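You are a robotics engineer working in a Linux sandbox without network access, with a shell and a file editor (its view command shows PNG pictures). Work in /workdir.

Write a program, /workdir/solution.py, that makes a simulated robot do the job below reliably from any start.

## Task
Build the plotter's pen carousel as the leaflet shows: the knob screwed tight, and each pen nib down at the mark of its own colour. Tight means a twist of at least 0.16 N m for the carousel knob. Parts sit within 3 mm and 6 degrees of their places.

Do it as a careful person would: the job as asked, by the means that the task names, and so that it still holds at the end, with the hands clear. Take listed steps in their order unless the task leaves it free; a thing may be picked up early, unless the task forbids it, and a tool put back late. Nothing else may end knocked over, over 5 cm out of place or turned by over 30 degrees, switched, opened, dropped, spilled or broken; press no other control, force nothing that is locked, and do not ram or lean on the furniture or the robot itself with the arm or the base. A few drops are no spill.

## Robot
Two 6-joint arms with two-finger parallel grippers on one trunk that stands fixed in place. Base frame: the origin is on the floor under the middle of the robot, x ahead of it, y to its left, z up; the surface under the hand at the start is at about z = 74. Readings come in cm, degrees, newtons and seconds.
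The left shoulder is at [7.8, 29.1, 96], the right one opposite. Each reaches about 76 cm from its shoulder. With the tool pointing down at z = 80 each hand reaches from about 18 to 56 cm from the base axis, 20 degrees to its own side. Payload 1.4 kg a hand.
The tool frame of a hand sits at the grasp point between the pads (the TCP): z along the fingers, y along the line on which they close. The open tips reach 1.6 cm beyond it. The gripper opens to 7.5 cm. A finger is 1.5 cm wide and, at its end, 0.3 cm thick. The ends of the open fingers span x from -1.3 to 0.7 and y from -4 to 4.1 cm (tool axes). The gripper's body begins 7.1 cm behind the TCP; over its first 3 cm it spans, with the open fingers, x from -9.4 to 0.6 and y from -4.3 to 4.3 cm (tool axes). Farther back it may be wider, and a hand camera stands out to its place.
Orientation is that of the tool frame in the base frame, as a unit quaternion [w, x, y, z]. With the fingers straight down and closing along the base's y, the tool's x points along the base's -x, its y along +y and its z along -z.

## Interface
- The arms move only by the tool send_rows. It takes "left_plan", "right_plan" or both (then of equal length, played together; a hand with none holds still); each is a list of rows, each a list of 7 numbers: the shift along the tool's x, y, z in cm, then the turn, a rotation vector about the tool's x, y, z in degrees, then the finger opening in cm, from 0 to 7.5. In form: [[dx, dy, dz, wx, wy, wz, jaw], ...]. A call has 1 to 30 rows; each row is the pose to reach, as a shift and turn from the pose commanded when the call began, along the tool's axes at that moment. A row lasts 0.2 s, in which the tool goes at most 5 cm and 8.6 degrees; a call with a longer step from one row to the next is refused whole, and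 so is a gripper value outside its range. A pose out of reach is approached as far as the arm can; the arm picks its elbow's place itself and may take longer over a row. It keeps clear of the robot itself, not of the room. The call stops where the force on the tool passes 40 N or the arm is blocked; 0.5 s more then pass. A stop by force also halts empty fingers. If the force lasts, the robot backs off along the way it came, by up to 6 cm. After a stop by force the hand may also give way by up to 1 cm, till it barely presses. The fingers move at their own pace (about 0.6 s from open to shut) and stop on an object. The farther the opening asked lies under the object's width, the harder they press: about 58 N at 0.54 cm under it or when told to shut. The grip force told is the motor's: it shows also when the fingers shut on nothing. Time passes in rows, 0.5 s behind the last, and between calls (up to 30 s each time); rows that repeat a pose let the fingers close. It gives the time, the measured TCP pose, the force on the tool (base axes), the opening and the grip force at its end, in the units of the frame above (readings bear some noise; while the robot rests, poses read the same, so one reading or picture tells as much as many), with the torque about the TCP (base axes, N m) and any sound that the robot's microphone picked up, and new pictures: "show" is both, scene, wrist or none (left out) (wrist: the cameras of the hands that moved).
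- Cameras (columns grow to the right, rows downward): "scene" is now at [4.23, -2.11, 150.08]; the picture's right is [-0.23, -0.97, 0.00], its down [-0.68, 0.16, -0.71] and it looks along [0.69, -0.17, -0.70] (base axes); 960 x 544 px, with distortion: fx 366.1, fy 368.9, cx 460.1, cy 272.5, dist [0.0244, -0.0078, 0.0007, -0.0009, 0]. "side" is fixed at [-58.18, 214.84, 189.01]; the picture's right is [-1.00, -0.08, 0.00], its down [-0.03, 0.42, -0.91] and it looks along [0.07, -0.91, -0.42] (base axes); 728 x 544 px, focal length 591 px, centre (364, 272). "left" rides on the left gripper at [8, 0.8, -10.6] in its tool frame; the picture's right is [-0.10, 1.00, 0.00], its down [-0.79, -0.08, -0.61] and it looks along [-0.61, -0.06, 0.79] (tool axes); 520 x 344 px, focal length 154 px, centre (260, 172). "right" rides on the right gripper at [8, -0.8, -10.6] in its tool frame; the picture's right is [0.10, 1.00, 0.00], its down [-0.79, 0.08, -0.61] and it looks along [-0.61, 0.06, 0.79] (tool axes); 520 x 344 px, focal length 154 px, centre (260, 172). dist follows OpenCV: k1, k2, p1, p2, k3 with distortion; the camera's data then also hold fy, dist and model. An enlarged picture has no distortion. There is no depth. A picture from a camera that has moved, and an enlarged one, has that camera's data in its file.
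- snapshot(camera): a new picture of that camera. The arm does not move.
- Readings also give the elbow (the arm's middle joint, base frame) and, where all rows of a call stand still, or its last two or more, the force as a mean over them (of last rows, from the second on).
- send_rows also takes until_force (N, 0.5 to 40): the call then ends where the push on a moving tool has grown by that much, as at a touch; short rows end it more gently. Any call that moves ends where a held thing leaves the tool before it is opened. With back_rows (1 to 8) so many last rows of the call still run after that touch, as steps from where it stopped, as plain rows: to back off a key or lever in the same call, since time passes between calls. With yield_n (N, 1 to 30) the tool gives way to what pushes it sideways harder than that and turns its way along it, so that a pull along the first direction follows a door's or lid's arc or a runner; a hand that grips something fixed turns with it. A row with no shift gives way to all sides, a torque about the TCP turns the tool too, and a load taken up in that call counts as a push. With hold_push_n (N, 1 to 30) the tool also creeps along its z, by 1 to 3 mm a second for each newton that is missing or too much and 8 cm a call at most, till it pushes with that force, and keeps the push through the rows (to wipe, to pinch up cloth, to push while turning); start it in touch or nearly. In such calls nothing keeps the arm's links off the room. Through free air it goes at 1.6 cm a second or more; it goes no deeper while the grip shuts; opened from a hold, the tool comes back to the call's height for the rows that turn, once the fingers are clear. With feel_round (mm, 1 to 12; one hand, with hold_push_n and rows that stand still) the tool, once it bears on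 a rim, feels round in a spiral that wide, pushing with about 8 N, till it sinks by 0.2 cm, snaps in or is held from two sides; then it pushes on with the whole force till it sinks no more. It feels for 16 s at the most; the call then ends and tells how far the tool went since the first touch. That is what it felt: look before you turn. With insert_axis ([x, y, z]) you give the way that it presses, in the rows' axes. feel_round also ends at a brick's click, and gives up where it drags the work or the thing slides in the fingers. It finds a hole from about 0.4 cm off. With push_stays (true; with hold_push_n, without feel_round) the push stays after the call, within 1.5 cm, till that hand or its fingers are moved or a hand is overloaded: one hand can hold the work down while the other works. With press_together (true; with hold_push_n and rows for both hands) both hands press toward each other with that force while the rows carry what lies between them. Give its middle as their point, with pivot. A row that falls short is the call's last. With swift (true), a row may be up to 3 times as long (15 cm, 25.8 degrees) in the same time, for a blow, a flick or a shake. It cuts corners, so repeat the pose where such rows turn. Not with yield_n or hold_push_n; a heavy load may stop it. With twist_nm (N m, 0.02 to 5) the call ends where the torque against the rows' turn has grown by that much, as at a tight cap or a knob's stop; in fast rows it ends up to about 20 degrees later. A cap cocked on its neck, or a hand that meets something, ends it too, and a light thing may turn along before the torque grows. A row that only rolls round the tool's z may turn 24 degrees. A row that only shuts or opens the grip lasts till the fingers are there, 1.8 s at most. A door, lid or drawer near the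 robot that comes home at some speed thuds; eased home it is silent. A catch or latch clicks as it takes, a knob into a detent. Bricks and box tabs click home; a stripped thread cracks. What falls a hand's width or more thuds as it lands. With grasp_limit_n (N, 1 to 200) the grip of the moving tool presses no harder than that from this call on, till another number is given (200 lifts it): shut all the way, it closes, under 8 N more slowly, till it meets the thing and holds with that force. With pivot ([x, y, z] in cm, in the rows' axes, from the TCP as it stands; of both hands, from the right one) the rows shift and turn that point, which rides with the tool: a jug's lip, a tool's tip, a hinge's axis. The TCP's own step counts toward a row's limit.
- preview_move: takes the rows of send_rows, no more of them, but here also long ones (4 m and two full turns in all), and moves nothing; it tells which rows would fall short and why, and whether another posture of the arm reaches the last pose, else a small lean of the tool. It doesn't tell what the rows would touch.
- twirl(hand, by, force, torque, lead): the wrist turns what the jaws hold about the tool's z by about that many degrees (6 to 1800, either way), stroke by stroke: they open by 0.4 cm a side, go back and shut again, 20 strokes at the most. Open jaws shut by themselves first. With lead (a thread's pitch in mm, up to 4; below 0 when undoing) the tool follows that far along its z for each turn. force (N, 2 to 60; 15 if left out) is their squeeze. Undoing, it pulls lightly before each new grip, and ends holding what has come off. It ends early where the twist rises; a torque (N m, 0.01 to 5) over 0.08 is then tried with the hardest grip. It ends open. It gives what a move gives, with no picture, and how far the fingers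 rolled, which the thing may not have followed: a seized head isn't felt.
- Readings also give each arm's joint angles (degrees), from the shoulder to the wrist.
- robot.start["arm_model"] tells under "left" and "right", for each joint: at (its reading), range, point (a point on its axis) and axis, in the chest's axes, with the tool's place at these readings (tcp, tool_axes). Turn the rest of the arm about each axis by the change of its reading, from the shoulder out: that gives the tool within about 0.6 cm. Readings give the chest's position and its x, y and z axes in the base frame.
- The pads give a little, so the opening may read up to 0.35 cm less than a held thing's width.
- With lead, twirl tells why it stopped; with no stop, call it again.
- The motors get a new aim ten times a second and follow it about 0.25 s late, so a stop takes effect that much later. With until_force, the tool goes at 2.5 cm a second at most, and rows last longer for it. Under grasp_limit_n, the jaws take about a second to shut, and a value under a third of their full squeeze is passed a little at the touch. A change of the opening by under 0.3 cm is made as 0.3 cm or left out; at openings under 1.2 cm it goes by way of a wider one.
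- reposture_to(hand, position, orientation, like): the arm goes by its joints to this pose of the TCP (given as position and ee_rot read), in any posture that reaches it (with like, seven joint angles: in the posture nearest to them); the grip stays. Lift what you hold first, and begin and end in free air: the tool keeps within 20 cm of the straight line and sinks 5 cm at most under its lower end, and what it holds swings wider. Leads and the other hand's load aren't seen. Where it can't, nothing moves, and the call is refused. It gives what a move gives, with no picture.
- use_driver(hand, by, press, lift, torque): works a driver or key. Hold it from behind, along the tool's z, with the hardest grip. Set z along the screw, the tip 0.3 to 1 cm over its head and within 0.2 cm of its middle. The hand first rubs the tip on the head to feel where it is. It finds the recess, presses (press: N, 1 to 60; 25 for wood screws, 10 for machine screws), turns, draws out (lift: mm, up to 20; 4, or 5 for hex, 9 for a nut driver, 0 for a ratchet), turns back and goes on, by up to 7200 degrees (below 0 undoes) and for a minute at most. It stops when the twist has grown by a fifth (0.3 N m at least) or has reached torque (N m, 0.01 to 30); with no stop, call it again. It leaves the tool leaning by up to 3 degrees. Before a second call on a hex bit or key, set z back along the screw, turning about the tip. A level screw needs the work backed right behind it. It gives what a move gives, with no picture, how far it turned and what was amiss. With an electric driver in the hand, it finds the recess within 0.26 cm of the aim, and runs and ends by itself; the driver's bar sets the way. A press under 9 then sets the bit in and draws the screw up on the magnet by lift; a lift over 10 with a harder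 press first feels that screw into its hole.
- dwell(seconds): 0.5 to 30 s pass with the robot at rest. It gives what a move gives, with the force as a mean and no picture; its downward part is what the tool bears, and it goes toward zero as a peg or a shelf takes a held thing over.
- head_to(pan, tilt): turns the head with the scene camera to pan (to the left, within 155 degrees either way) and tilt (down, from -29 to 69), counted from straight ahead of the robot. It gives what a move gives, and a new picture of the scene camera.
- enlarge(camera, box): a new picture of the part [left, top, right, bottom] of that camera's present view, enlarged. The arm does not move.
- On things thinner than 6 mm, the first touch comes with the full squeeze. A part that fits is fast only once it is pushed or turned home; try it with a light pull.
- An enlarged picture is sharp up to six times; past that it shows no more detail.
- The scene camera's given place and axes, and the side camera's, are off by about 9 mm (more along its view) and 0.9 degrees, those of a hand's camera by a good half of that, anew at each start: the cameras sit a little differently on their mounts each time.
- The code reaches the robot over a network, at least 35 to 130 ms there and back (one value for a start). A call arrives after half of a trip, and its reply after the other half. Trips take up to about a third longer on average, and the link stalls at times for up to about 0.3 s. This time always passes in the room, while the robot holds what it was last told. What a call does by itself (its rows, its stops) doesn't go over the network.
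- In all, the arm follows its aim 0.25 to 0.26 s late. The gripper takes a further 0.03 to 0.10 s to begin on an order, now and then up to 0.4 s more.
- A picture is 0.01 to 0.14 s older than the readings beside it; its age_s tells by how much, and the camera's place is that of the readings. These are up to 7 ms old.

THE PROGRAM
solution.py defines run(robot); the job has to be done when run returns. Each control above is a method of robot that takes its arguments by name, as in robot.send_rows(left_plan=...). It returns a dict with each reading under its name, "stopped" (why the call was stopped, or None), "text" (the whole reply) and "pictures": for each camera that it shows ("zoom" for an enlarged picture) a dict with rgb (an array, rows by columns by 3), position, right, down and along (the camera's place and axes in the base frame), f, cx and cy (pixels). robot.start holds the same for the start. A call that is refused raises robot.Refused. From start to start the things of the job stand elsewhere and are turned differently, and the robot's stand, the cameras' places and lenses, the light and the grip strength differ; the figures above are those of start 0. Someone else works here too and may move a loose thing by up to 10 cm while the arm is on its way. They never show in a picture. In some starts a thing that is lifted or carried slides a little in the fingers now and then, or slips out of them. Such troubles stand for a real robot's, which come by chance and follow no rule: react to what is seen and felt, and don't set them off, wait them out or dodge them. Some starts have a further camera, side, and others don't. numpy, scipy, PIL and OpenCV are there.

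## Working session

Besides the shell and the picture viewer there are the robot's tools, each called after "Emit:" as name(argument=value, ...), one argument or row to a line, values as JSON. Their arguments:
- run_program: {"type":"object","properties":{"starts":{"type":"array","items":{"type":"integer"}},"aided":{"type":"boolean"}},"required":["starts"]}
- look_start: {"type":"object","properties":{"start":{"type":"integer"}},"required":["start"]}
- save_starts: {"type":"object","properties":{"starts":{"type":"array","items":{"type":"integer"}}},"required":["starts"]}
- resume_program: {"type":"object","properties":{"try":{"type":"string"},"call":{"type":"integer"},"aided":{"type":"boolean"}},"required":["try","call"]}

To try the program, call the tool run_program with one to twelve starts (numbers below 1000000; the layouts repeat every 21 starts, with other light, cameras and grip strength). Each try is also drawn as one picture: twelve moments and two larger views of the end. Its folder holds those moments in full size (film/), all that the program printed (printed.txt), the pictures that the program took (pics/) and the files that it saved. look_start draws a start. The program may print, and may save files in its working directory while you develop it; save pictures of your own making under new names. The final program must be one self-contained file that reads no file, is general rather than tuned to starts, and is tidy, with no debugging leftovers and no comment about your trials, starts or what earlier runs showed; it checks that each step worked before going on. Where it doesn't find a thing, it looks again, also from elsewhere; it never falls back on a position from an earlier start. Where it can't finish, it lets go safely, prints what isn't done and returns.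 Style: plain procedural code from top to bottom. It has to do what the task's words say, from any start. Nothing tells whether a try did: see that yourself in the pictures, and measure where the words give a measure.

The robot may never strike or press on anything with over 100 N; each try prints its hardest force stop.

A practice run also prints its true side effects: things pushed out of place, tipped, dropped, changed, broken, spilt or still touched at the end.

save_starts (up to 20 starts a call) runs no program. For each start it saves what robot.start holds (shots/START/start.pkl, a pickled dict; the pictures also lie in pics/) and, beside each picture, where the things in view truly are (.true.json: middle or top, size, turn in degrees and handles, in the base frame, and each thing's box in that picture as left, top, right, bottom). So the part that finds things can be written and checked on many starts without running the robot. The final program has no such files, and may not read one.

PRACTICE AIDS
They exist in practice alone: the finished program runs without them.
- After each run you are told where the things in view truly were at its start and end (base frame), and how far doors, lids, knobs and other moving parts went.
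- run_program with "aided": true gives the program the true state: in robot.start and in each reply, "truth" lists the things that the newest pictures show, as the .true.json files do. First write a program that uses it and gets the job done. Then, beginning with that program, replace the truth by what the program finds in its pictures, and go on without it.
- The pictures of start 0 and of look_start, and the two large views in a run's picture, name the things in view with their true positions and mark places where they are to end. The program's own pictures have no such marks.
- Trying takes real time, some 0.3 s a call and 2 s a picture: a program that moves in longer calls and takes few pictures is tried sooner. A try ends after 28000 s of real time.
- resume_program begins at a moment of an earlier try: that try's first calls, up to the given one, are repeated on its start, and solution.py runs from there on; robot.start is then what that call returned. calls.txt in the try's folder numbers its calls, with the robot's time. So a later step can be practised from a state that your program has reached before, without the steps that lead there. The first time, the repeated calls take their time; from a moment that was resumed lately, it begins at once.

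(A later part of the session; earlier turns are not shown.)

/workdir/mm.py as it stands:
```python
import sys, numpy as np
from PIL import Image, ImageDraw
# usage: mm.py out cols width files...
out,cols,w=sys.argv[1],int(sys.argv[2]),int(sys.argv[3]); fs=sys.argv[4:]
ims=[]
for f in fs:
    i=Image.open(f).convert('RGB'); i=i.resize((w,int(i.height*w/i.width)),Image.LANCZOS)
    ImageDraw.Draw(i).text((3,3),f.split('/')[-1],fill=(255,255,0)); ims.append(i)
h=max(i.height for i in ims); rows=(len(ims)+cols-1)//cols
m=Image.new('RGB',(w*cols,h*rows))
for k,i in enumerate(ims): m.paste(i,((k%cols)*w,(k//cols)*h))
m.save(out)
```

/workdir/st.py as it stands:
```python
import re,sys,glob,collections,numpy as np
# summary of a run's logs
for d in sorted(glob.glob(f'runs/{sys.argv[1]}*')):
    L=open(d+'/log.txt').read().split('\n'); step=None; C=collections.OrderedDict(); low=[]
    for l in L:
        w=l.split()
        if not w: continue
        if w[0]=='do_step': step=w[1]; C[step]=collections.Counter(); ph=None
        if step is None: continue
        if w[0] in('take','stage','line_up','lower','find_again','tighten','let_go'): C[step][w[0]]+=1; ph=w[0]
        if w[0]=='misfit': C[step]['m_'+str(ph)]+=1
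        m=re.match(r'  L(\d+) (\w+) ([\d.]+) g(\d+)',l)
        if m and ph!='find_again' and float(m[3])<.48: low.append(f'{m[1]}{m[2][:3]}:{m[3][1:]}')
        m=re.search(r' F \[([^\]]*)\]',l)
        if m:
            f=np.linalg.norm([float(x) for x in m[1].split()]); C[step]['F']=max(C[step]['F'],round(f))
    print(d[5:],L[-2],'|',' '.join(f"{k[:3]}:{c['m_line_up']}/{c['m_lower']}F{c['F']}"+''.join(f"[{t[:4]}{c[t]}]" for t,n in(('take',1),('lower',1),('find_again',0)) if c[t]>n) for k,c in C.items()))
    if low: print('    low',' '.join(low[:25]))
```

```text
truly, at the end (base frame, cm): carousel base middle [35.9, -5.0, 77.6], turned -51.0 degrees; spacer tube middle [35.9, -5.0, 76.8], turned 157.0 degrees; guide disc middle [35.9, -5.0, 79.1], turned 129.0 degrees; black carousel pen middle [33.7, -8.8, 78.8], turned -130.0 degrees; red carousel pen middle [37.0, -9.1, 78.8], turned -53.0 degrees; orange carousel pen middle [39.7, -7.1, 78.8], turned -19.0 degrees; yellow carousel pen middle [40.1, -3.8, 78.8], turned -145.0 degrees; green carousel pen middle [38.0, -1.2, 78.8], turned -77.0 degrees; blue carousel pen middle [34.7, -0.8, 78.8], turned -66.0 degrees; purple carousel pen middle [32.0, -3.0, 78.8], turned -114.0 degrees; pink carousel pen middle [31.7, -6.2, 78.8], turned -34.0 degrees; carousel knob middle [35.9, -5.0, 81.2], turned -143.0 degrees; small yellow t-shirt middle [34.7, 40.8, 77.5], its own corners (two of the hem, then the upper outer ends) [[26.9, 40.1, 74.5], [34.1, 41.1, 74.5], [39.7, 30.7, 74.5], [29.3, 48.3, 74.5]], the middle of its top edge [43.2, 38.4, 74.9], 21% lying open; shirt tote middle [45.2, 39.5, 77.0], turned -90.0 degrees; carousel knob board middle [53.7, -49.1, 76.6], turned -102.0 degrees; small green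 t-shirt middle [55.6, 40.2, 77.6], its own corners (two of the hem, then the upper outer ends) [[53.8, 39.4, 76.5], [55.9, 38.8, 74.5], [57.5, 46.3, 74.5], [58.0, 29.8, 75.2]], the middle of its top edge [61.8, 39.9, 74.5], 20% lying open
base: the base is not where it was; looking again
The carousel is built.

start 10: the program ran to its end; ended at 199 s after 110 calls; force stops 0; side effects: pc spacer is still touched; picture: runs/012_start10/film.png
truly, at the start (base frame, cm): carousel base middle [51.9, -7.4, 77.6], turned -92.0 degrees; spacer tube middle [62.6, -47.8, 75.9], turned -81.0 degrees; guide disc middle [60.2, 24.2, 75.7], turned -47.0 degrees; black carousel pen middle [45.8, 15.6, 79.2], turned -95.0 degrees; red carousel pen middle [47.3, -34.7, 79.2], turned -92.0 degrees; orange carousel pen middle [47.0, -43.5, 79.2], turned -92.0 degrees; yellow carousel pen middle [46.5, 24.3, 79.2], turned -95.0 degrees; green carousel pen middle [45.4, 11.2, 79.2], turned -95.0 degrees; blue carousel pen middle [47.4, -30.3, 79.2], turned -92.0 degrees; purple carousel pen middle [46.2, 20.0, 79.2], turned -95.0 degrees; pink carousel pen middle [47.1, -39.1, 79.2], turned -92.0 degrees; carousel knob middle [58.4, -39.9, 76.0], turned -44.0 degrees; carousel disc board middle [52.4, 17.2, 76.6], turned -95.0 degrees; carousel knob board middle [53.6, -37.1, 76.6], turned -92.0 degrees; small yellow t-shirt middle [34.7, 50.8, 77.5], its own corners (two of the hem, then the upper outer ends) [[26.9, 50.1, 74.5], [34.1, 51.1, 74.5], [39.8, 40.7, 74.5], [29.3, 58.3, 74.5]], the middle of its top edge [43.2, 48.4, 74.9], 21% lying open; shirt tote middle [45.2, 49.5, 77.0], turned -90.0 degrees
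truly, at the end (base frame, cm): carousel base middle [35.5, -4.2, 77.6], turned -49.0 degrees; spacer tube middle [25.2, -39.6, 90.7], turned -123.0 degrees; guide disc middle [60.2, 24.2, 75.7], turned -47.0 degrees; black carousel pen middle [45.8, 15.6, 79.2], turned -95.0 degrees; red carousel pen middle [47.3, -34.7, 79.2], turned -92.0 degrees; orange carousel pen middle [47.0, -43.5, 79.2], turned -92.0 degrees; yellow carousel pen middle [46.5, 24.3, 79.2], turned -95.0 degrees; green carousel pen middle [45.4, 11.2, 79.2], turned -95.0 degrees; blue carousel pen middle [47.4, -30.3, 79.2], turned -92.0 degrees; purple carousel pen middle [46.2, 20.0, 79.2], turned -95.0 degrees; pink carousel pen middle [47.1, -39.1, 79.2], turned -92.0 degrees; carousel knob middle [58.4, -39.9, 76.0], turned -44.0 degrees; small yellow t-shirt middle [34.7, 50.8, 77.5], its own corners (two of the hem, then the upper outer ends) [[26.9, 50.1, 74.5], [34.1, 51.1, 74.5], [39.8, 40.7, 74.5], [29.3, 58.3, 74.5]], the middle of its top edge [43.2, 48.4, 74.9], 21% lying open; carousel knob board middle [53.6, -37.1, 76.6], turned -92.0 degrees; shirt tote middle [45.2, 49.5, 77.0], turned -90.0 degrees; small green t-shirt middle [55.6, 50.2, 77.6], its own corners (two of the hem, then the upper outer ends) [[53.8, 49.4, 76.5], [55.9, 48.8, 74.5], [57.5, 56.3, 74.5], [58.0, 39.8, 75.2]], the middle of its top edge [61.8, 49.9, 74.5], 20% lying open
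tube: the tube is not where it was; looking again
tube: the right hand did not get there: it fell short; looking again
tube: the right hand did not get there: it fell short; looking again
tube: the right hand did not get there: it fell short; looking again
tube: the right hand did not get there: it fell short; looking again
tube: the right hand did not get there: it fell short; looking again
Stopped: the tube could not be set in place.
Not done: tube, disc, knob, red pen, black pen, yellow pen, orange pen, blue pen, green pen, pink pen, purple pen
The right hand could not be cleared away: the right hand did not get there: it fell short

start 11: the program ran to its end; ended at 445 s after 262 calls; force stops 0; side effects: none; picture: runs/012_start11/film.png
truly, at the start (base frame, cm): carousel base middle [52.7, -13.3, 77.6], turned -86.0 degrees; spacer tube middle [54.4, -53.2, 75.9], turned -22.0 degrees; guide disc middle [63.1, 22.7, 75.7], turned -67.0 degrees; black carousel pen middle [49.0, 12.9, 79.2], turned -88.0 degrees; red carousel pen middle [46.5, -39.5, 79.2], turned -93.0 degrees; orange carousel pen middle [46.1, -48.3, 79.2], turned -93.0 degrees; yellow carousel pen middle [48.7, 21.7, 79.2], turned -88.0 degrees; green carousel pen middle [49.1, 8.5, 79.2], turned -88.0 degrees; blue carousel pen middle [46.7, -35.1, 79.2], turned -93.0 degrees; purple carousel pen middle [48.8, 17.3, 79.2], turned -88.0 degrees; pink carousel pen middle [46.3, -43.9, 79.2], turned -93.0 degrees; carousel knob middle [64.9, -44.9, 75.5], turned -94.0 degrees; carousel disc board middle [55.3, 15.3, 76.6], turned -88.0 degrees; carousel knob board middle [52.8, -42.0, 76.6], turned -93.0 degrees; small yellow t-shirt middle [34.7, 45.8, 77.5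], its own corners (two of the hem, then the upper outer ends) [[26.9, 45.1, 74.5], [34.1, 46.1, 74.5], [39.7, 35.7, 74.5], [29.3, 53.3, 74.5]], the middle of its top edge [43.2, 43.4, 74.9], 21% lying open; shirt tote middle [45.2, 44.5, 77.0], turned -90.0 degrees
truly, at the end (base frame, cm): carousel base middle [36.2, -2.9, 77.6], turned -47.0 degrees; guide disc middle [36.2, -3.0, 79.1], turned -137.0 degrees; black carousel pen middle [49.0, 12.9, 79.2], turned -88.0 degrees; red carousel pen middle [46.5, -39.5, 79.2], turned -93.0 degrees; orange carousel pen middle [46.1, -48.3, 79.2], turned -93.0 degrees; yellow carousel pen middle [48.7, 21.7, 79.2], turned -88.0 degrees; green carousel pen middle [49.1, 8.5, 79.2], turned -88.0 degrees; blue carousel pen middle [46.7, -35.1, 79.2], turned -93.0 degrees; purple carousel pen middle [48.8, 17.3, 79.2], turned -88.0 degrees; pink carousel pen middle [46.3, -43.9, 79.2], turned -93.0 degrees; carousel knob middle [64.9, -44.9, 75.5], turned -94.0 degrees; small yellow t-shirt middle [34.7, 45.8, 77.5], its own corners (two of the hem, then the upper outer ends) [[26.9, 45.1, 74.5], [34.1, 46.1, 74.5], [39.7, 35.7, 74.5], [29.3, 53.3, 74.5]], the middle of its top edge [43.2, 43.4, 74.9], 21% lying open; shirt tote middle [45.2, 44.5, 77.0], turned -90.0 degrees; carousel knob board middle [52.8, -42.0, 76.6], turned -93.0 degrees; small green t-shirt middle [55.6, 45.2, 77.6], its own corners (two of the hem, then the upper outer ends) [[53.8, 44.4, 76.5], [55.9, 43.8, 74.5], [57.5, 51.3, 74.5], [58.0, 34.8, 75.2]], the middle of its top edge [61.8, 44.9, 74.5], 20% lying open
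tube: the tube is not where it was; looking again
knob: the knob is not where it was; looking again
knob: the knob is not where it was; looking again
knob: the knob is not where it was; looking again
knob: the knob is not where it was; looking again
knob: the knob is not where it was; looking again
knob: the knob is not where it was; looking again
Stopped: the knob could not be set in place.
Not done: knob, red pen, black pen, yellow pen, orange pen, blue pen, green pen, pink pen, purple pen

start 12: the program ran to its end; ended at 793 s after 505 calls; force stops 0; side effects: none; picture: runs/012_start12/film.png
truly, at the start (base frame, cm): carousel base middle [51.7, -6.8, 77.6], turned -75.0 degrees; spacer tube middle [62.5, -39.1, 76.2], turned 77.0 degrees; guide disc middle [59.4, 24.0, 75.7], turned -17.0 degrees; black carousel pen middle [47.4, 15.9, 79.2], turned -93.0 degrees; red carousel pen middle [47.0, -36.6, 79.2], turned -105.0 degrees; orange carousel pen middle [44.8, -45.1, 79.2], turned -105.0 degrees; yellow carousel pen middle [47.8, 24.7, 79.2], turned -93.0 degrees; green carousel pen middle [47.2, 11.5, 79.2], turned -93.0 degrees; blue carousel pen middle [48.2, -32.3, 79.2], turned -105.0 degrees; purple carousel pen middle [47.6, 20.3, 79.2], turned -93.0 degrees; pink carousel pen middle [45.9, -40.9, 79.2], turned -105.0 degrees; carousel knob middle [58.9, -46.8, 76.0], turned 5.0 degrees; carousel disc board middle [53.9, 17.8, 76.6], turned -93.0 degrees; carousel knob board middle [52.7, -40.3, 76.6], turned -105.0 degrees; small yellow t-shirt middle [34.7, 50.8, 77.5], its own corners (two of the hem, then the upper outer ends) [[26.9, 50.1, 74.5], [34.1, 51.1, 74.5], [39.8, 40.7, 74.5], [29.3, 58.3, 74.5]],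 the middle of its top edge [43.2, 48.4, 74.9], 21% lying open; shirt tote middle [45.2, 49.5, 77.0], turned -90.0 degrees
truly, at the end (base frame, cm): carousel base middle [35.3, -6.6, 77.6], turned -49.0 degrees; spacer tube middle [35.4, -6.6, 76.8], turned 101.0 degrees; guide disc middle [35.4, -6.7, 79.1], turned -49.0 degrees; black carousel pen middle [33.4, -10.6, 78.8], turned -103.0 degrees; red carousel pen middle [36.7, -10.8, 78.8], turned -76.0 degrees; orange carousel pen middle [39.3, -8.6, 78.8], turned -6.0 degrees; yellow carousel pen middle [39.5, -5.2, 78.8], turned -154.0 degrees; green carousel pen middle [37.3, -2.7, 78.8], turned -98.0 degrees; blue carousel pen middle [34.0, -2.5, 78.8], turned -77.0 degrees; purple carousel pen middle [31.4, -4.7, 78.8], turned -129.0 degrees; pink carousel pen middle [31.2, -8.0, 78.8], turned -50.0 degrees; carousel knob middle [35.3, -6.6, 81.2], turned 12.0 degrees; small yellow t-shirt middle [34.7, 50.8, 77.5], its own corners (two of the hem, then the upper outer ends) [[26.9, 50.1, 74.5], [34.1, 51.1, 74.5], [39.8, 40.7, 74.5], [29.3, 58.3, 74.5]], the middle of its top edge [43.2, 48.4, 74.9], 21% lying open; shirt tote middle [45.2, 49.5, 77.0], turned -90.0 degrees; carousel knob board middle [52.7, -40.3, 76.6], turned -105.0 degrees; small green t-shirt middle [55.6, 50.2, 77.6], its own corners (two of the hem, then the upper outer ends) [[53.8, 49.4, 76.5], [55.9, 48.8, 74.5], [57.5, 56.3, 74.5], [58.0, 39.8, 75.2]], the middle of its top edge [61.8, 49.9, 74.5], 20% lying open
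The carousel is built.

start 13: the program ran to its end; ended at 333 s after 205 calls; force stops 0; side effects: none; picture: runs/012_start13/film.png
truly, at the start (base frame, cm): carousel base middle [56.7, -16.3, 77.6], turned -95.0 degrees; spacer tube middle [68.3, -52.9, 75.8], turned 73.0 degrees; guide disc middle [67.5, 7.5, 75.7], turned 15.0 degrees; black carousel pen middle [52.0, 10.8, 79.2], turned -90.0 degrees; red carousel pen middle [52.6, -39.7, 79.2], turned -91.0 degrees; orange carousel pen middle [52.5, -48.5, 79.2], turned -91.0 degrees; yellow carousel pen middle [52.0, 19.6, 79.2], turned -90.0 degrees; green carousel pen middle [52.0, 6.4, 79.2], turned -90.0 degrees; blue carousel pen middle [52.7, -35.3, 79.2], turned -91.0 degrees; purple carousel pen middle [52.0, 15.2, 79.2], turned -90.0 degrees; pink carousel pen middle [52.6, -44.1, 79.2], turned -91.0 degrees; carousel knob middle [58.6, -53.8, 75.2], turned -172.0 degrees; carousel knob board middle [59.0, -42.0, 76.6], turned -91.0 degrees; carousel disc board middle [58.4, 13.0, 76.6], turned -90.0 degrees; small yellow t-shirt middle [39.7, 45.8, 77.5], its own corners (two of the hem, then the upper outer ends) [[31.9, 45.1, 74.5], [39.1, 46.1, 74.5], [44.7, 35.7, 74.5], [34.3, 53.3, 74.5]], the middle of its top edge [48.2, 43.4, 74.9], 21% lying open
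truly, at the end (base frame, cm): carousel base middle [36.1, -6.8, 77.6], turned -47.0 degrees; spacer tube middle [68.3, -52.9, 75.8], turned 73.0 degrees; guide disc middle [67.5, 7.5, 75.7], turned 15.0 degrees; black carousel pen middle [52.0, 10.8, 79.2], turned -90.0 degrees; red carousel pen middle [52.7, -39.7, 79.2], turned -91.0 degrees; orange carousel pen middle [52.6, -48.4, 79.2], turned -113.0 degrees; yellow carousel pen middle [52.0, 19.6, 79.2], turned -90.0 degrees; green carousel pen middle [52.0, 6.4, 79.2], turned -90.0 degrees; blue carousel pen middle [52.7, -35.3, 79.2], turned -91.0 degrees; purple carousel pen middle [52.0, 15.2, 79.2], turned -90.0 degrees; pink carousel pen middle [52.6, -44.1, 79.2], turned -91.0 degrees; carousel knob middle [58.6, -53.8, 75.2], turned -172.0 degrees; small yellow t-shirt middle [39.7, 45.8, 77.5], its own corners (two of the hem, then the upper outer ends) [[31.9, 45.1, 74.5], [39.1, 46.1, 74.5], [44.7, 35.7, 74.5], [34.3, 53.3, 74.5]], the middle of its top edge [48.2, 43.4, 74.9], 21% lying open; shirt tote middle [50.2, 44.5, 77.0], turned -90.0 degrees; carousel knob board middle [59.0, -42.0, 76.6], turned -91.0 degrees
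tube: the right hand did not get there: stopped in row 4 (right hand): the arm was blocked (hand on something outside); the commanded pose is now the measured one; looking again
tube: the right hand did not get there: stopped in row 3 (right hand): the arm was blocked (hand on something outside); the commanded pose is now the measured one; looking again
tube: the right hand did not get there: stopped in row 4 (right hand): the arm was blocked (hand on something outside); the commanded pose is now the measured one; looking again
tube: the right hand did not get there: stopped in row 3 (right hand): the arm was blocked (hand on something outside); the commanded pose is now the measured one; looking again
tube: the right hand did not get there: stopped in row 3 (right hand): the arm was blocked (hand on something outside); the commanded pose is now the measured one; looking again
tube: the right hand did not get there: stopped in row 3 (right hand): the arm was blocked (hand on something outside); the commanded pose is now the measured one; looking again
Stopped: the tube could not be set in place.
Not done: tube, disc, knob, red pen, black pen, yellow pen, orange pen, blue pen, green pen, pink pen, purple pen

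start 16: the program ran to its end; ended at 838 s after 538 calls; force stops 0; side effects: none; picture: runs/012_start16/film.png
truly, at the start (base frame, cm): carousel base middle [57.1, -14.3, 77.6], turned -55.0 degrees; spacer tube middle [68.8, -38.1, 76.0], turned 159.0 degrees; guide disc middle [68.5, 24.3, 75.6], turned 175.0 degrees; black carousel pen middle [52.4, 17.5, 79.2], turned -81.0 degrees; red carousel pen middle [51.9, -37.3, 79.2], turned -80.0 degrees; orange carousel pen middle [53.3, -46.0, 79.2], turned -80.0 degrees; yellow carousel pen middle [51.0, 26.2, 79.2], turned -81.0 degrees; green carousel pen middle [53.1, 13.1, 79.2], turned -81.0 degrees; blue carousel pen middle [51.1, -33.0, 79.2], turned -80.0 degrees; purple carousel pen middle [51.7, 21.8, 79.2], turned -81.0 degrees; pink carousel pen middle [52.6, -41.6, 79.2], turned -80.0 degrees; carousel knob middle [65.8, -44.4, 76.0], turned -5.0 degrees; carousel disc board middle [58.4, 20.6, 76.6], turned -81.0 degrees; small yellow t-shirt middle [39.7, 50.8, 77.5], its own corners (two of the hem, then the upper outer ends) [[31.9, 50.1, 74.5], [39.1, 51.1, 74.5], [44.8, 40.7, 74.5], [34.3, 58.3, 74.5]], the middle of its top edge [48.2, 48.4, 74.9], 21% lying open; shirt tote middle [50.2, 49.5, 77.0], turned -90.0 degrees; small green t-shirt middle [60.6, 50.2, 77.6], its own corners (two of the hem, then the upper outer ends) [[58.8, 49.4, 76.5], [60.9, 48.8, 74.5], [62.5, 56.3, 74.5], [63.0, 39.8, 75.2]], the middle of its top edge [66.8, 49.9, 74.5], 20% lying open
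truly, at the end (base frame, cm): carousel base middle [37.3, -5.8, 77.6], turned -47.0 degrees; spacer tube middle [37.4, -5.8, 76.8], turned -150.0 degrees; guide disc middle [37.3, -5.8, 79.1], turned 133.0 degrees; black carousel pen middle [35.5, -9.8, 78.8], turned 176.0 degrees; red carousel pen middle [38.8, -9.9, 78.8], turned -54.0 degrees; orange carousel pen middle [41.3, -7.5, 78.8], turned 3.0 degrees; yellow carousel pen middle [41.4, -4.2, 78.8], turned -147.0 degrees; green carousel pen middle [39.1, -1.8, 78.8], turned -87.0 degrees; blue carousel pen middle [35.8, -1.7, 78.8], turned -58.0 degrees; purple carousel pen middle [33.4, -4.0, 78.8], turned -124.0 degrees; pink carousel pen middle [33.2, -7.4, 78.8], turned -27.0 degrees; carousel knob middle [37.3, -5.8, 81.2], turned -5.0 degrees; small yellow t-shirt middle [39.7, 50.8, 77.5], its own corners (two of the hem, then the upper outer ends) [[31.9, 50.1, 74.5], [39.1, 51.1, 74.5], [44.8, 40.7, 74.5], [34.3, 58.3, 74.5]], the middle of its top edge [48.2, 48.4, 74.9], 21% lying open; shirt tote middle [50.2, 49.5, 77.0], turned -90.0 degrees; carousel knob board middle [58.5, -38.4, 76.6], turned -81.0 degrees
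yellow pen: the yellow pen is not where it was; looking again
The carousel is built.
```

```bash
cd /workdir && python3 st.py 012; W=230 ./lg 012_start6 'do_step tube' 60
```

```text
012_start1 clock 1306.6 real 1424 cpu 205 | bas:0/0F13[take3][find2] tub:1/3F7 dis:2/2F4 kno:2/1F40[take2][find4] red:3/3F3 bla:3/3F2 yel:1/3F4 ora:3/3F5[take2][find3] blu:3/3F3 gre:2/3F2 pin:4/3F4 pur:6/3F2
    low 50tub:.21 176bla:.40 263ora:.45 264ora:.44 271ora:.43 272ora:.44 274ora:.41 275ora:.41 278ora:.38 279ora:.43 281ora:.44 282ora:.44 284ora:.40 285ora:.42 287ora:.45 380bla:.45
012_start10 clock 198.6 real 294 cpu 30 | bas:0/0F12 tub:0/0F5[take2][find5]
    low 22tub:.16 23tub:.20 29tub:.30
012_start11 clock 444.9 real 564 cpu 98 | bas:0/0F12 tub:2/3F5[take2][find1] dis:1/2F5 kno:0/0F5[take6][find5]
    low 30tub:.09 31tub:.13 46tub:.09 47tub:.36 70bas:.17 81kno:.04 82kno:.21 89kno:.05 90kno:.19 97kno:.05 98kno:.16 105kno:.05 106kno:.16 113kno:.04 114kno:.18 121kno:.04 122kno:.18
012_start12 clock 793.2 real 964 cpu 87 | bas:0/0F13 tub:1/3F5 dis:1/2F5 kno:4/1F4[take2] red:2/3F2 bla:2/3F2 yel:1/3F5 ora:4/3F3 blu:2/3F2 gre:3/3F3 pin:6/3F3 pur:3/3F3
012_start13 clock 333.0 real 459 cpu 57 | bas:0/0F12 tub:0/0F22[take6][find5]
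    low 75tub:.38
012_start16 clock 838.3 real 1032 cpu 127 | bas:0/0F13 tub:1/3F14[take2] dis:3/2F4 kno:1/1F6[take2] red:1/3F4 bla:3/3F3 yel:3/3F4[take2][find1] ora:2/3F3 blu:2/3F6 gre:1/3F4 pin:1/3F4 pur:2/3F2
    low 45tub:.47 48tub:.31
012_start2 clock 847.1 real 1034 cpu 125 | bas:0/0F13[take2][find1] tub:4/3F4 dis:1/2F3 kno:1/1F3[take2] red:5/3F3 bla:2/3F2 yel:4/3F3 ora:1/3F5 blu:1/3F3[take2][find1] gre:3/3F3 pin:1/3F6 pur:4/3F3
    low 34tub:.46
012_start5 clock 865.5 real 1083 cpu 135 | bas:0/0F12 tub:3/3F3[take2][find1] dis:2/2F4 kno:1/1F4[take2] red:2/3F3 bla:1/3F2 yel:2/3F4 ora:2/3F3 blu:1/3F5 gre:6/3F4 pin:2/3F3 pur:3/3F4
    low 29tub:.08 30tub:.11 88bas:.31 174bas:.46 175bas:.44
012_start6 clock 208.2 real 339 cpu 39 | bas:0/0F12 tub:2/2F5[find5]
    low 25tub:.39 27tub:.37 30tub:.32 33tub:.41 34tub:.16 36tub:.44 39tub:.43 40tub:.18 45tub:.19 46tub:.16
012_start7 clock 814.0 real 1024 cpu 126 | bas:0/0F12 tub:1/3F5 dis:4/2F6 kno:1/1F4[take2] red:2/3F4 bla:2/3F3 yel:2/3F4 ora:3/3F3 blu:2/3F4 gre:0/0F9[find5]
    low 34tub:.46 67kno:.35 78bas:.40 83bas:.35 94bas:.34 153bas:.18 173bas:.30 175bas:.33 186blu:.42 187blu:.08 193bas:.32 195bas:.28
012_start8 clock 766.8 real 987 cpu 109 | bas:0/0F12 tub:5/3F6 dis:2/2F3 kno:3/1F4[take2] red:3/3F3 bla:3/3F5 yel:4/3F3 ora:3/3F2 blu:3/3F4 gre:1/3F4 pin:2/3F2 pur:2/3F4
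012_start9 clock 832.4 real 978 cpu 103 | bas:0/0F13[take2][find1] tub:1/3F5[take2] dis:1/2F5 kno:1/1F4[take2] red:1/3F2 bla:2/3F4 yel:1/3F4 ora:3/3F4 blu:2/3F5 gre:3/3F2 pin:1/3F6 pur:3/3F7
    low 34bas:.18 35bas:.12 46tub:.46 49tub:.30
do_step tube
insert tube
take tube
plan_grasp tube
 -> right heading -16 outward -6 lean 59 room 0.4
 #39 62s r [34.7 -6.2 85.6] n2 d[0. 0. 3.] err[0.03 -0.03 -0.02] 0.1 F [1. 0. 0.] Tz 0.01 jaw 3.29 0 
 #40 66s r [67.1 -36.4 83.8] n17 d[32.43 -30.39 -2.16] err[-0.01 0.19 0.35] 0.4 F [-2. 1. -0.] Tz -0.01 jaw 7.49 0 
 L23 tube 0.62 g5 at [67.78 -37.45 75.87] moved [0.3 -0.63 -0.42] [-0.7 -0.5 0.3] tilt 19.4 y3.0 t19
 #42 68s r [67. -36.6 79.7] n4 d[0.32 -0.81 -3.98] err[-0.09 -0.03 -0.11] 0.3 F [-4. 0. 0.] Tz 0.02 jaw 6.19 0 
 L24 tube 0.54 g1 at [67.49 -36.72 75.85] moved [0.01 0.1 -0.02] [0. -0.2 -0.] tilt 19.2 y3.0 t19
 #44 70s r [67.2 -36.5 79.6] n2 d[0.1 0.13 -0.1] err[0.05 -0. 0.] 0.1 F [-3. 0. 0.] Tz -0.02 jaw 6.19 0 
 #45 71s r [67.1 -36.5 77.1] n3 d[-0.05 0. -2.6] err[0.01 -0.07 0.08] 0.4 F [-0. -0. 1.] Tz 0.03 jaw 6.19 0 
 #46 73s r [67.2 -36.5 77.] n3 d[0. 0. 0.] err[0.02 -0.01 -0.13] 0.2 F [0. -1. -0.] Tz 0.0 jaw 3.53 27 {'grasp_limit_n': 30} 
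 #47 74s r [67.1 -36.6 78.7] n3 d[0. 0. 2.] err[-0.08 -0.04 -0.28] 0.4 F [1. -0. -1.] Tz 0.01 jaw 3.53 28 
 L25 tube 0.39 g3 at [67.56 -36.84 77.86] moved [0.17 -0.02 0.28] [0.4 1.3 -0.2] tilt 20.8 y3.0 t20
 L26 tube 0.41 polished at [67.54 -36.83 77.84] moved [0.15 -0.01 0.26] [0.1 -0.2 0.4] tilt 19.3 y3.0 t20
 L27 tube 0.37 g91 at [67.23 -36.78 77.97] moved [-0.16 0.04 0.39] [-0.3 -0.2 0.1] tilt 19.4 y3.0 t20
 L28 tube 0.38 polished at [67.36 -36.79 77.93] moved [-0.03 0.03 0.35] [-0.2 -1. 0.5] tilt 18.6 y3.0 t20
 -> grip point [-0.27 -0. 0.71] lean 57.8 side 0.1
 #50 79s r [66. -36.5 86.3] n4 d[-0.99 0.11 7.5] err[-0.11 -0.02 0.1] 0.2 F [2. 1. -0.] Tz -0.03 jaw 3.53 28 
 #51 83s r [34.5 -6.5 84.8] n17 d[-31.62 30.02 -1.53] err[0.1 -0.05 0.02] 0.4 F [0. -1. 1.] Tz 0.04 jaw 3.53 28 
 L29 base 0.73 g5 at [34.58 -5.36 77.62] moved [-0.34 0.62 -0.01] [0.3 0.5 -0.4] tilt 0.6 y-48.0 t0
 L30 tube 0.32 g3 at [35.15 -6.62 84.11] moved [-0.15 -0.01 -0.02] [-0.5 1.1 -0.] tilt 1.4 y62.0 t1
 L31 tube 0.49 polished at [35.29 -6.62 84.13] moved [-0.01 -0.01 -0.] [-0.1 0.1 -0.] tilt 0.9 y62.0 t1
 #54 86s r [34.3 -6.5 84.7] n2 d[-0.38 0.64 -0.03] err[-0.01 0.01 -0.09] 0.2 F [-1. -1. -1.] Tz -0.03 jaw 3.53 27 
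line_up right
 #55 87s r [34.4 -6.5 82.4] n3 d[0.01 -0.01 -2.31] err[0.03 -0.01 0.06] 0.2 F [-1. -1. 0.] Tz -0.04 jaw 3.53 28 
 L32 base 0.69 g1 at [35. -6.05 77.65] moved [0.09 -0.08 0.02] [0.2 -0.1 -0.2] tilt 0.3 y-48.0 t0
 L33 tube 0.41 g1 at [34.87 -5.88 81.74] moved [0.01 0. -0.] [0.1 -0. -0.] tilt 0.0 y62.0 t0
 L34 tube 0.16 g91 at [31.56 -5.83 80.68] moved [-3.3 0.05 -1.06] [8.5 16. 0.1] tilt 18.1 y62.0 t0
 misfit tube [0.1 4.94 0.02]
 #59 90s r [34.4 -6.5 82.3] n2 d[0.04 -0.09 -0.04] err[0.01 0.01 -0.05] 0.2 F [0. 0. 0.] Tz 0.0 jaw 3.53 27 
 L35 base 0.68 g1 at [34.93 -5.98 77.61] moved [0.01 -0.01 -0.01] [-0. 0.1 -0.] tilt 0.1 y-48.0 t0
 L36 tube 0.44 g1 at [34.9 -5.96 81.66] moved [0. 0.01 0.] [0. -0. -0.] tilt 0.1 y62.0 t0
 L37 tube 0.48 polished at [34.9 -5.96 81.66] moved [0. 0. -0.] [-0. 0. 4.] tilt 0.1 y62.0 t0
 misfit tube [0.02 4.86 0.13]
 -> offset [-1.25 -0.08 -0.34] twist [-1.01 0.45 0.08]
lower right
 #62 93s r [34.2 -6.4 81.] n5 d[-0.02 0.02 -1.26] err[-0.09 0.04 -0.07] 0.4 F [-0. 0. -1.] Tz 0.01 jaw 3.53 27 {'until_force': 8} 
 L38 base 0.64 g1 at [34.79 -5.83 77.68] moved [-0.12 0.14 0.05] [0.1 -0.2 0.2] tilt 0.2 y-48.0 t0
 L39 tube 0.43 g1 at [34.95 -6.08 80.26] moved [-0. -0.01 -0.01] [-0.3 0.7 -0.] tilt 1.3 y58.0 t1
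 L40 tube 0.18 g91 at [32.71 -4.5 79.19] moved [-2.24 1.57 -1.09] [5.9 9.2 -0.1] tilt 11.0 y58.0 t1
 misfit tube [0.13 3.46 1.33]
 #66 97s r [34.3 -6.4 79.] n6 d[-0.05 0.1 -1.92] err[0.01 0.03 0.01] 0.2 F [-0. -1. 1.] Tz -0.01 jaw 3.53 28 {'until_force': 8} 
 L41 base 0.55 g1 at [34.89 -5.94 77.59] moved [-0.02 0.03 -0.04] [-0.1 0.1 -0.] tilt 0.2 y-48.0 t0
 L42 tube 0.48 g1 at [34.91 -6. 78.38] moved [-0.04 -0.02 -0.03] [-0.6 0.7 0.] tilt 0.8 y58.0 t1
 misfit tube [0.04 1.58 0.84]
 #69 100s r [34.4 -6.4 77.4] n6 d[-0. 0.02 -1.79] err[0.02 0.01 0.1] 0.4 F [-2. -1. 4.] Tz -0.01 jaw 3.53 27 {'until_force': 8} 
 L43 base 0.55 g1 at [34.9 -6.01 77.59] moved [-0.01 -0.03 -0.04] [-0.1 0.2 0.1] tilt 0.2 y-48.0 t0
 L44 base 0.60 polished at [34.94 -5.98 77.54] moved [0.02 -0. -0.09] [-0.9 1. 0.1] tilt 1.4 y-48.0 t0
 L45 tube 0.19 g1 at [34.94 -5.93 76.83] moved [0.01 0.01 0.03] [-0.6 0.4 -0.] tilt 1.1 y58.0 t0
 L46 tube 0.16 g91 at [36.04 -3.64 73.88] moved [1.12 2.3 -2.91] [4.5 -8.8 -0.1] tilt 11.5 y58.0 t0
PRINT tube: the tube is not where it was; looking again
find_again tube
 #73 104s l [18.9 50.8 100.1] n3 d[0. 0. 0.] err[0. 0. 0.] 0.0 F [0. 0. -0.] Tz -0.04 jaw 7.49 0 
 #74 105s r [34.4 -6.4 80.3] n4 d[0. 0. 3.] err[0.1 -0.03 -0.11] 0.0 F [1. 0. -1.] Tz 0.01 jaw 3.53 28 
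survey
 #75 107s r [34.4 -6.5 84.8] n3 d[-0. 0. 4.5] err[-0.08 -0.03 -0.07] 0.2 F [0. -1. -0.] Tz 0.04 jaw 3.53 28 
 #76 109s r [27.1 -27.2 92.] n21 d[-15.36 -44.54 15.24] err[8.07 23.81 -8.02] 54.8 F [-1. -1. -1.] Tz 0.04 jaw 3.53 28 
PRINT tube: the right hand did not get there: it fell short; looking again
```

```bash
cd /workdir && ls runs/012_start6 | head -20; sed -n 70,80p runs/012_start6/calls.txt | cut -c1-600; W=230 ./lg 012_start6 'fell short' 30; python3 mm.py pics/a.png 4 400 runs/012_start6/L0{25,30,33,39,41,42,43,45}*.jpg
```

```text
L001_base.jpg
L002_disc.jpg
L003_red.jpg
L004_black.jpg
L005_yellow.jpg
L006_orange.jpg
L007_blue.jpg
L008_green.jpg
L009_pink.jpg
L010_purple.jpg
L011_knob.jpg
L012_tube.jpg
L013_tube.jpg
L014_fingers.jpg
L015_base.jpg
L016_fingers.jpg
L017_base.jpg
L018_base.jpg
L019_base.jpg
L020_base.jpg
70 100.4 s enlarge
71 102.0 s enlarge
72 102.2 s enlarge
73 104.0 s send_rows
74 105.4 s send_rows
75 106.7 s send_rows
76 109.2 s send_rows
77 110.5 s send_rows
78 111.8 s send_rows
79 114.9 s send_rows
80 115.9 s head_to
PRINT tube: the right hand did not get there: it fell short; looking again
find_again tube
 #77 110s l [18.9 50.8 100.1] n3 d[0. 0. 0.] err[0. 0. 0.] 0.0 F [0. -0. 0.] Tz 0.01 jaw 7.49 0 
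 #78 112s r [27.1 -27.3 95.] n4 d[-0. 0. 3.] err[0.06 -0.09 -0.01] 0.2 F [-0. 0. -1.] Tz -0.04 jaw 3.53 28 
survey
 #79 115s r [19.1 -51. 99.8] n12 d[-8.13 -23.72 5.02] err[0.09 -0.01 -0.23] 0.5 F [-1. 1. -2.] Tz 0.03 jaw 3.53 28 
search scene
 L47 base 0.83 g6 at [34.47 -6.17 78.46] moved [-2.04 -1.82 2.46] [0.7 0.4 42.3] tilt 0.8 y-48.0 t0
view_carousel left
 #83 123s l [32.4 -3. 89.1] n22 d[13.41 -53.88 -11.12] err[0.08 0.08 0.07] 0.4 F [0. 1. 1.] Tz 0.03 jaw 7.49 0 
 L48 base 0.79 g7 at [34.92 -5.95 77.71] moved [0.12 0.27 -0.01] [-0.1 0.2 -0.4] tilt 0.2 y-48.0 t0
 -> offset [-1.38 -0.77 0.26] twist [-0.65 -3.41 0.31]
insert tube
stage right
set_down right
 #85 127s r [29.6 -34.1 82.7] n14 d[13.35 21.03 -21.23] err[-2.86 -4.07 4.17] 13.0 F [-1. 0. -0.] Tz 0.02 jaw 3.53 28 
PRINT tube: the right hand did not get there: it fell short; looking again
find_again tube
 #86 128s l [32.2 -3.3 89.] n3 d[0. 0. 0.] err[0. -0.01 0.] 0.0 F [-1. 0. -0.] Tz 0.0 jaw 7.49 0 
 #87 130s l [32.3 -3.3 91.8] n4 d[-0. 0. 3.] err[0.04 -0.01 -0.24] 0.3 F [1. 0. -0.] Tz 0.02 jaw 7.49 0 
 #88 131s r [29.6 -34.1 85.6] n4 d[0. 0. 3.] err[0. -0.02 -0.06] 0.1 F [0. -0. -0.] Tz 0.01 jaw 3.53 28 
survey
 #89 136s l [19.1 50.9 100.2] n22 d[-13.29 54.31 8.24] err[0.13 -0.05 0.21] 0.4 F [0. -1. -1.] Tz -0.01 jaw 7.49 0 
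 #90 139s r [19.1 -51. 100.2] n12 d[-10.58 -16.9 14.34] err[0.05 -0.03 0.17] 0.3 F [-1. -0. -1.] Tz 0.03 jaw 3.53 28 
search scene
 L49 base 0.83 g6 at [34.47 -6.17 78.46] moved [-2.04 -1.82 2.46] [0.7 0.4 42.3] tilt 0.8 y-48.0 t0
view_carousel left
 #94 147s l [32.5 -3. 89.1] n22 d[13.18 -54.03 -11.21] err[0.21 0.05 0.07] 0.6 F [-1. 1. 0.] Tz 0.05 jaw 7.49 0 
 L50 base 0.79 g7 at [34.79 -6.22 77.62] moved [-0.01 -0.01 -0.1] [0.1 -0. -0.4] tilt 0.1 y-48.0 t0
 -> offset [-1.37 -0.75 0.26] twist [-0.61 -3.47 0.29]
```

View /workdir/pics/a.png

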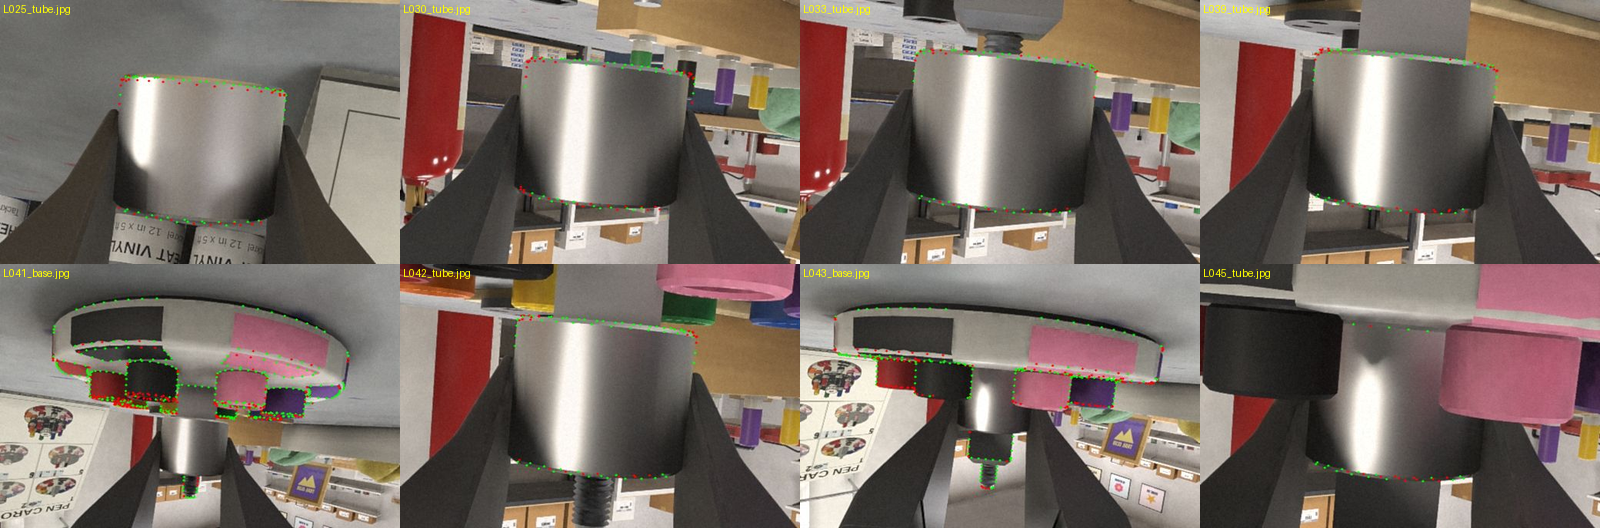

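```bash
cd /workdir && cat kin.py | head -70; cat lib.py; W=230 ./lg 012_start10 'do_step tube' 42 '^( #|[a-zP]| ->|  #|  L|   ->)'
```

```text
import numpy as np, pickle
from scipy.spatial.transform import Rotation as Rot
def rotv(v): return Rot.from_rotvec(v).as_matrix()
def fk(m,q):
    R=np.eye(3); t=np.zeros(3)
    for i in range(7):
        a=np.array(m['axis'][i]); 
        if not a.any(): continue
        a=a/np.linalg.norm(a); p=np.array(m['point'][i])
        r=rotv(a*np.radians(q[i]-m['at'][i]))
        t=t+R@(p-r@p); R=R@r
    return R@np.array(m['tcp'])+t, R@np.array(m['tool_axes']).T
if __name__=='__main__':
    np.set_printoptions(precision=3,suppress=True)
    for s in (0,5,16):
      d=pickle.load(open(f'shots/{s}/start.pkl','rb'))
      for h in ('left','right'):
        m=d['arm_model'][h]
        q=[0,0,0,0,0,90,0]
        R=np.eye(3); t=np.zeros(3)
        print(s,h, m['at'], m['range'])
        for i in range(7):
            a=np.array(m['axis'][i]); 
            if not a.any(): continue
            p=np.array(m['point'][i])
            print('   ',i,R@p+t,R@a)
            r=rotv(a*np.radians(q[i]-m['at'][i]))
            t=t+R@(p-r@p); R=R@r
        print(*fk(m,q))

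def Rz(a):
    c,s=np.cos(np.radians(a)),np.sin(np.radians(a)); return np.array([[c,-s,0],[s,c,0],[0,0,1.]])
def Ry(a):
    c,s=np.cos(np.radians(a)),np.sin(np.radians(a)); return np.array([[c,0,s],[0,1,0],[-s,0,c]])
def Rx(a):
    c,s=np.cos(np.radians(a)),np.sin(np.radians(a)); return np.array([[1,0,0],[0,c,-s],[0,s,c]])
def tool(psi,phi,lean=0):
    return Rz(psi)@Rx(lean)@Ry(180-phi)
def ik(hand,p,R):
    sh=np.array([6,30. if hand=='left' else -30.,96])
    w=p-R@np.array([4.4,0,16.63])-sh
    yaw=np.degrees(np.arctan2(w[1],w[0]))
    L=Rz(-yaw)@R
    pitch=np.degrees(np.arctan2(L[0,2],L[2,2]))%360
    M=Ry(-pitch)@L
    j5=np.degrees(np.arctan2(-M[1,2],M[2,2]))
    N=Rx(-j5)@M
    j6=np.degrees(np.arctan2(N[1,0],N[0,0]))
    r=np.hypot(w[0],w[1])-2-7.4*np.sin(np.radians(pitch)); z=w[2]-7.4*np.cos(np.radians(pitch))
    d=np.hypot(r,z); a,b=26.4,25.22
    c=(d*d-a*a-b*b)/(2*a*b)
    e=np.degrees(np.arccos(np.clip(c,-1,1)))
    j2=np.degrees(np.arctan2(r,z)-np.arctan2(b*np.sin(np.radians(e)),a+b*np.cos(np.radians(e))))
    j3=e+13.76
    j4=pitch-j2-j3
    return np.array([yaw,j2,j3,j4,j5,j6]), a+b-d
def ok(hand,p,R,m=3,ms=0.7):
    q,slack=ik(hand,p,R)
    return slack>ms and q[2]<175-m and abs(q[3])<88-m and abs(q[4])<88-m and abs(q[5])<118-m and -88<q[1]<118
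import pickle,time,sys,glob
exec(open('/workdir/src/a_geometry.py').read()+open('/workdir/src/b_vision.py').read())
from PIL import Image
np.set_printoptions(precision=2,suppress=True,linewidth=200)
def fits(run):
    return {f['id']:f for f in pickle.load(open(glob.glob(f'/workdir/runs/{run}*')[0]+'/fits.pkl','rb'))}
def raw(f): return cv2.imdecode(f['png'],1)
def pic(f):
    p=prepare(dict(f['shot'],rgb=raw(f)),f['view']); p['free']=cv2.imdecode(f['free'],0); return p
def crop(f,n,r=130,k=3):
    p=pic(f); u,v=project(p,middle(n,f['scene'][n])).astype(int); im=np.pad(raw(f),((r,r),(r,r),(0,0)))
    return cv2.resize(im[v:v+2*r,u:u+2*r],None,fx=k,fy=k,interpolation=cv2.INTER_CUBIC)
do_step tube
insert tube
take tube
plan_grasp tube
 -> right heading 6 outward -17 lean 57 room 2.0
 #36 59s r [34.4 -6. 87.4] n3 d[0. 0. 4.5] err[-0.01 0.1 -0.07] 0.3 F [0. 0. -0.] Tz -0.03 jaw 3.29 0 
 #37 64s r [64.5 -48. 83.9] n20 d[30.31 -41.74 -4.09] err[-0.23 -0.3 0.59] 0.7 F [2. -0. -0.] Tz 0.0 jaw 7.47 0 
 L22 tube 0.16 g5 at [64.65 -47.89 76.25] moved [-0.69 -0.51 0.02] [-0.1 1.1 0.3] tilt 17.2 y-81.0 t17
 L23 tube 0.20 g91 at [64.84 -46.89 73.41] moved [-0.49 0.5 -2.81] [9.1 -15. 0.8] tilt 23.8 y-81.0 t17
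PRINT tube: the tube is not where it was; looking again
find_again tube
 #40 67s l [19.3 50.8 99.8] n3 d[0. 0. 0.] err[0. 0.01 0.] 0.0 F [-0. -1. -0.] Tz -0.01 jaw 7.5 0 
 #41 68s r [64.5 -48. 83.8] n3 d[0. 0. 0.] err[-0.01 0. -0.02] 0.0 F [0. -1. 1.] Tz 0.0 jaw 7.47 0 
 #42 70s r [63.7 -47.7 86.8] n5 d[-0.96 0.29 3.] err[0.2 0.02 -0.02] 0.2 F [1. -0. 0.] Tz 0.0 jaw 7.47 0 
survey
 #43 74s r [19.1 -51. 100.1] n17 d[-44.73 -3.3 13.21] err[0.1 -0. 0.1] 0.3 F [-1. 0. -0.] Tz -0.02 jaw 7.47 0 
search scene
 L24 base 0.75 g6 at [36.32 -3.29 78.92] moved [-2.47 -1.79 2.92] [0.1 -1.1 -2.8] tilt 1.1 y-49.0 t0
view_carousel left
 #47 82s l [34. -0.2 89.] n21 d[14.9 -51.14 -10.76] err[-0.18 0.18 -0.05] 0.4 F [0. 1. -0.] Tz -0.01 jaw 7.5 0 
 L25 base 0.79 g7 at [37.37 -2.92 77.79] moved [0.48 0.4 0.04] [0. 0.1 0.4] tilt 0.1 y-49.0 t0
 -> offset [1. -0.34 0.48] twist [-2.6 -4.26 1.2]
view_carousel right
 #49 88s l [19.4 50.9 100.] n21 d[-14.48 51.6 11.22] err[0.44 -0.11 -0.04] 0.5 F [-1. -0. -0.] Tz -0.03 jaw 7.5 0 
 #50 92s r [33.5 -6. 88.9] n20 d[14.81 45.04 -11.1] err[-0.34 -0.03 -0.07] 0.3 F [0. -1. -0.] Tz -0.08 jaw 7.47 0 
 L26 base 0.79 g7 at [34.85 -6.13 77.42] moved [-2.04 -2.81 -0.21] [-0.1 -0. -1.3] tilt 0.1 y-49.0 t0
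 -> offset [0.74 2.06 0.56] twist [-0.52 -4.98 0.27]
 L27 tube 0.14 g5 at [38.54 -2.9 77.15] moved [1.65 0.42 0.35] [-1.7 -0.1 -0.] tilt 1.7 y-81.0 t17
survey
 #53 98s r [19.3 -51.1 99.9] n20 d[-16.57 -47.82 10.87] err[0.35 -0.09 -0.12] 0.7 F [-0. 0. -0.] Tz 0.03 jaw 7.47 0 
search scene
 L28 tube 0.64 g25 at [64.17 -46.55 77.54] moved [1.93 0.95 1.54] [14.2 8.5 1.5] tilt 16.6 y-81.0 t17
insert tube
take tube
plan_grasp tube
 -> right heading 6 outward -17 lean 57 room 2.0
 #57 104s r [64.5 -48. 83.3] n18 d[45.38 3.37 -16.63] err[-0.19 -0.25 0.03] 0.7 F [0. -0. 2.] Tz 0.02 jaw 7.47 0 
 L29 tube 0.30 g5 at [63.8 -44.99 75.71] moved [-1.51 2.4 -0.52] [0.2 0.5 0.1] tilt 17.0 y-81.0 t17
 L30 tube 0.62 polished at [64.51 -44.46 75.34] moved [-0.81 2.93 -0.89] [2.4 1.8 -4.1] tilt 19.5 y-81.0 t17
 #59 108s r [64.9 -47.9 79.1] n5 d[-0.62 3.12 -4.13] err[0.14 -0.13 -0.08] 0.4 F [0. -0. -0.] Tz 0.0 jaw 6.19 0 
 #60 109s r [64.6 -47.7 78.9] n2 d[-0.14 0.13 0.08] err[-0.12 0.05 -0.26] 0.3 F [2. -1. 0.] Tz 0.0 jaw 6.19 0 
 #61 110s r [64.9 -47.8 79.3] n2 d[0.12 -0.05 0.26] err[0.17 -0. 0.18] 0.2 F [-3. 1. -0.] Tz 0.0 jaw 6.19 0 
```

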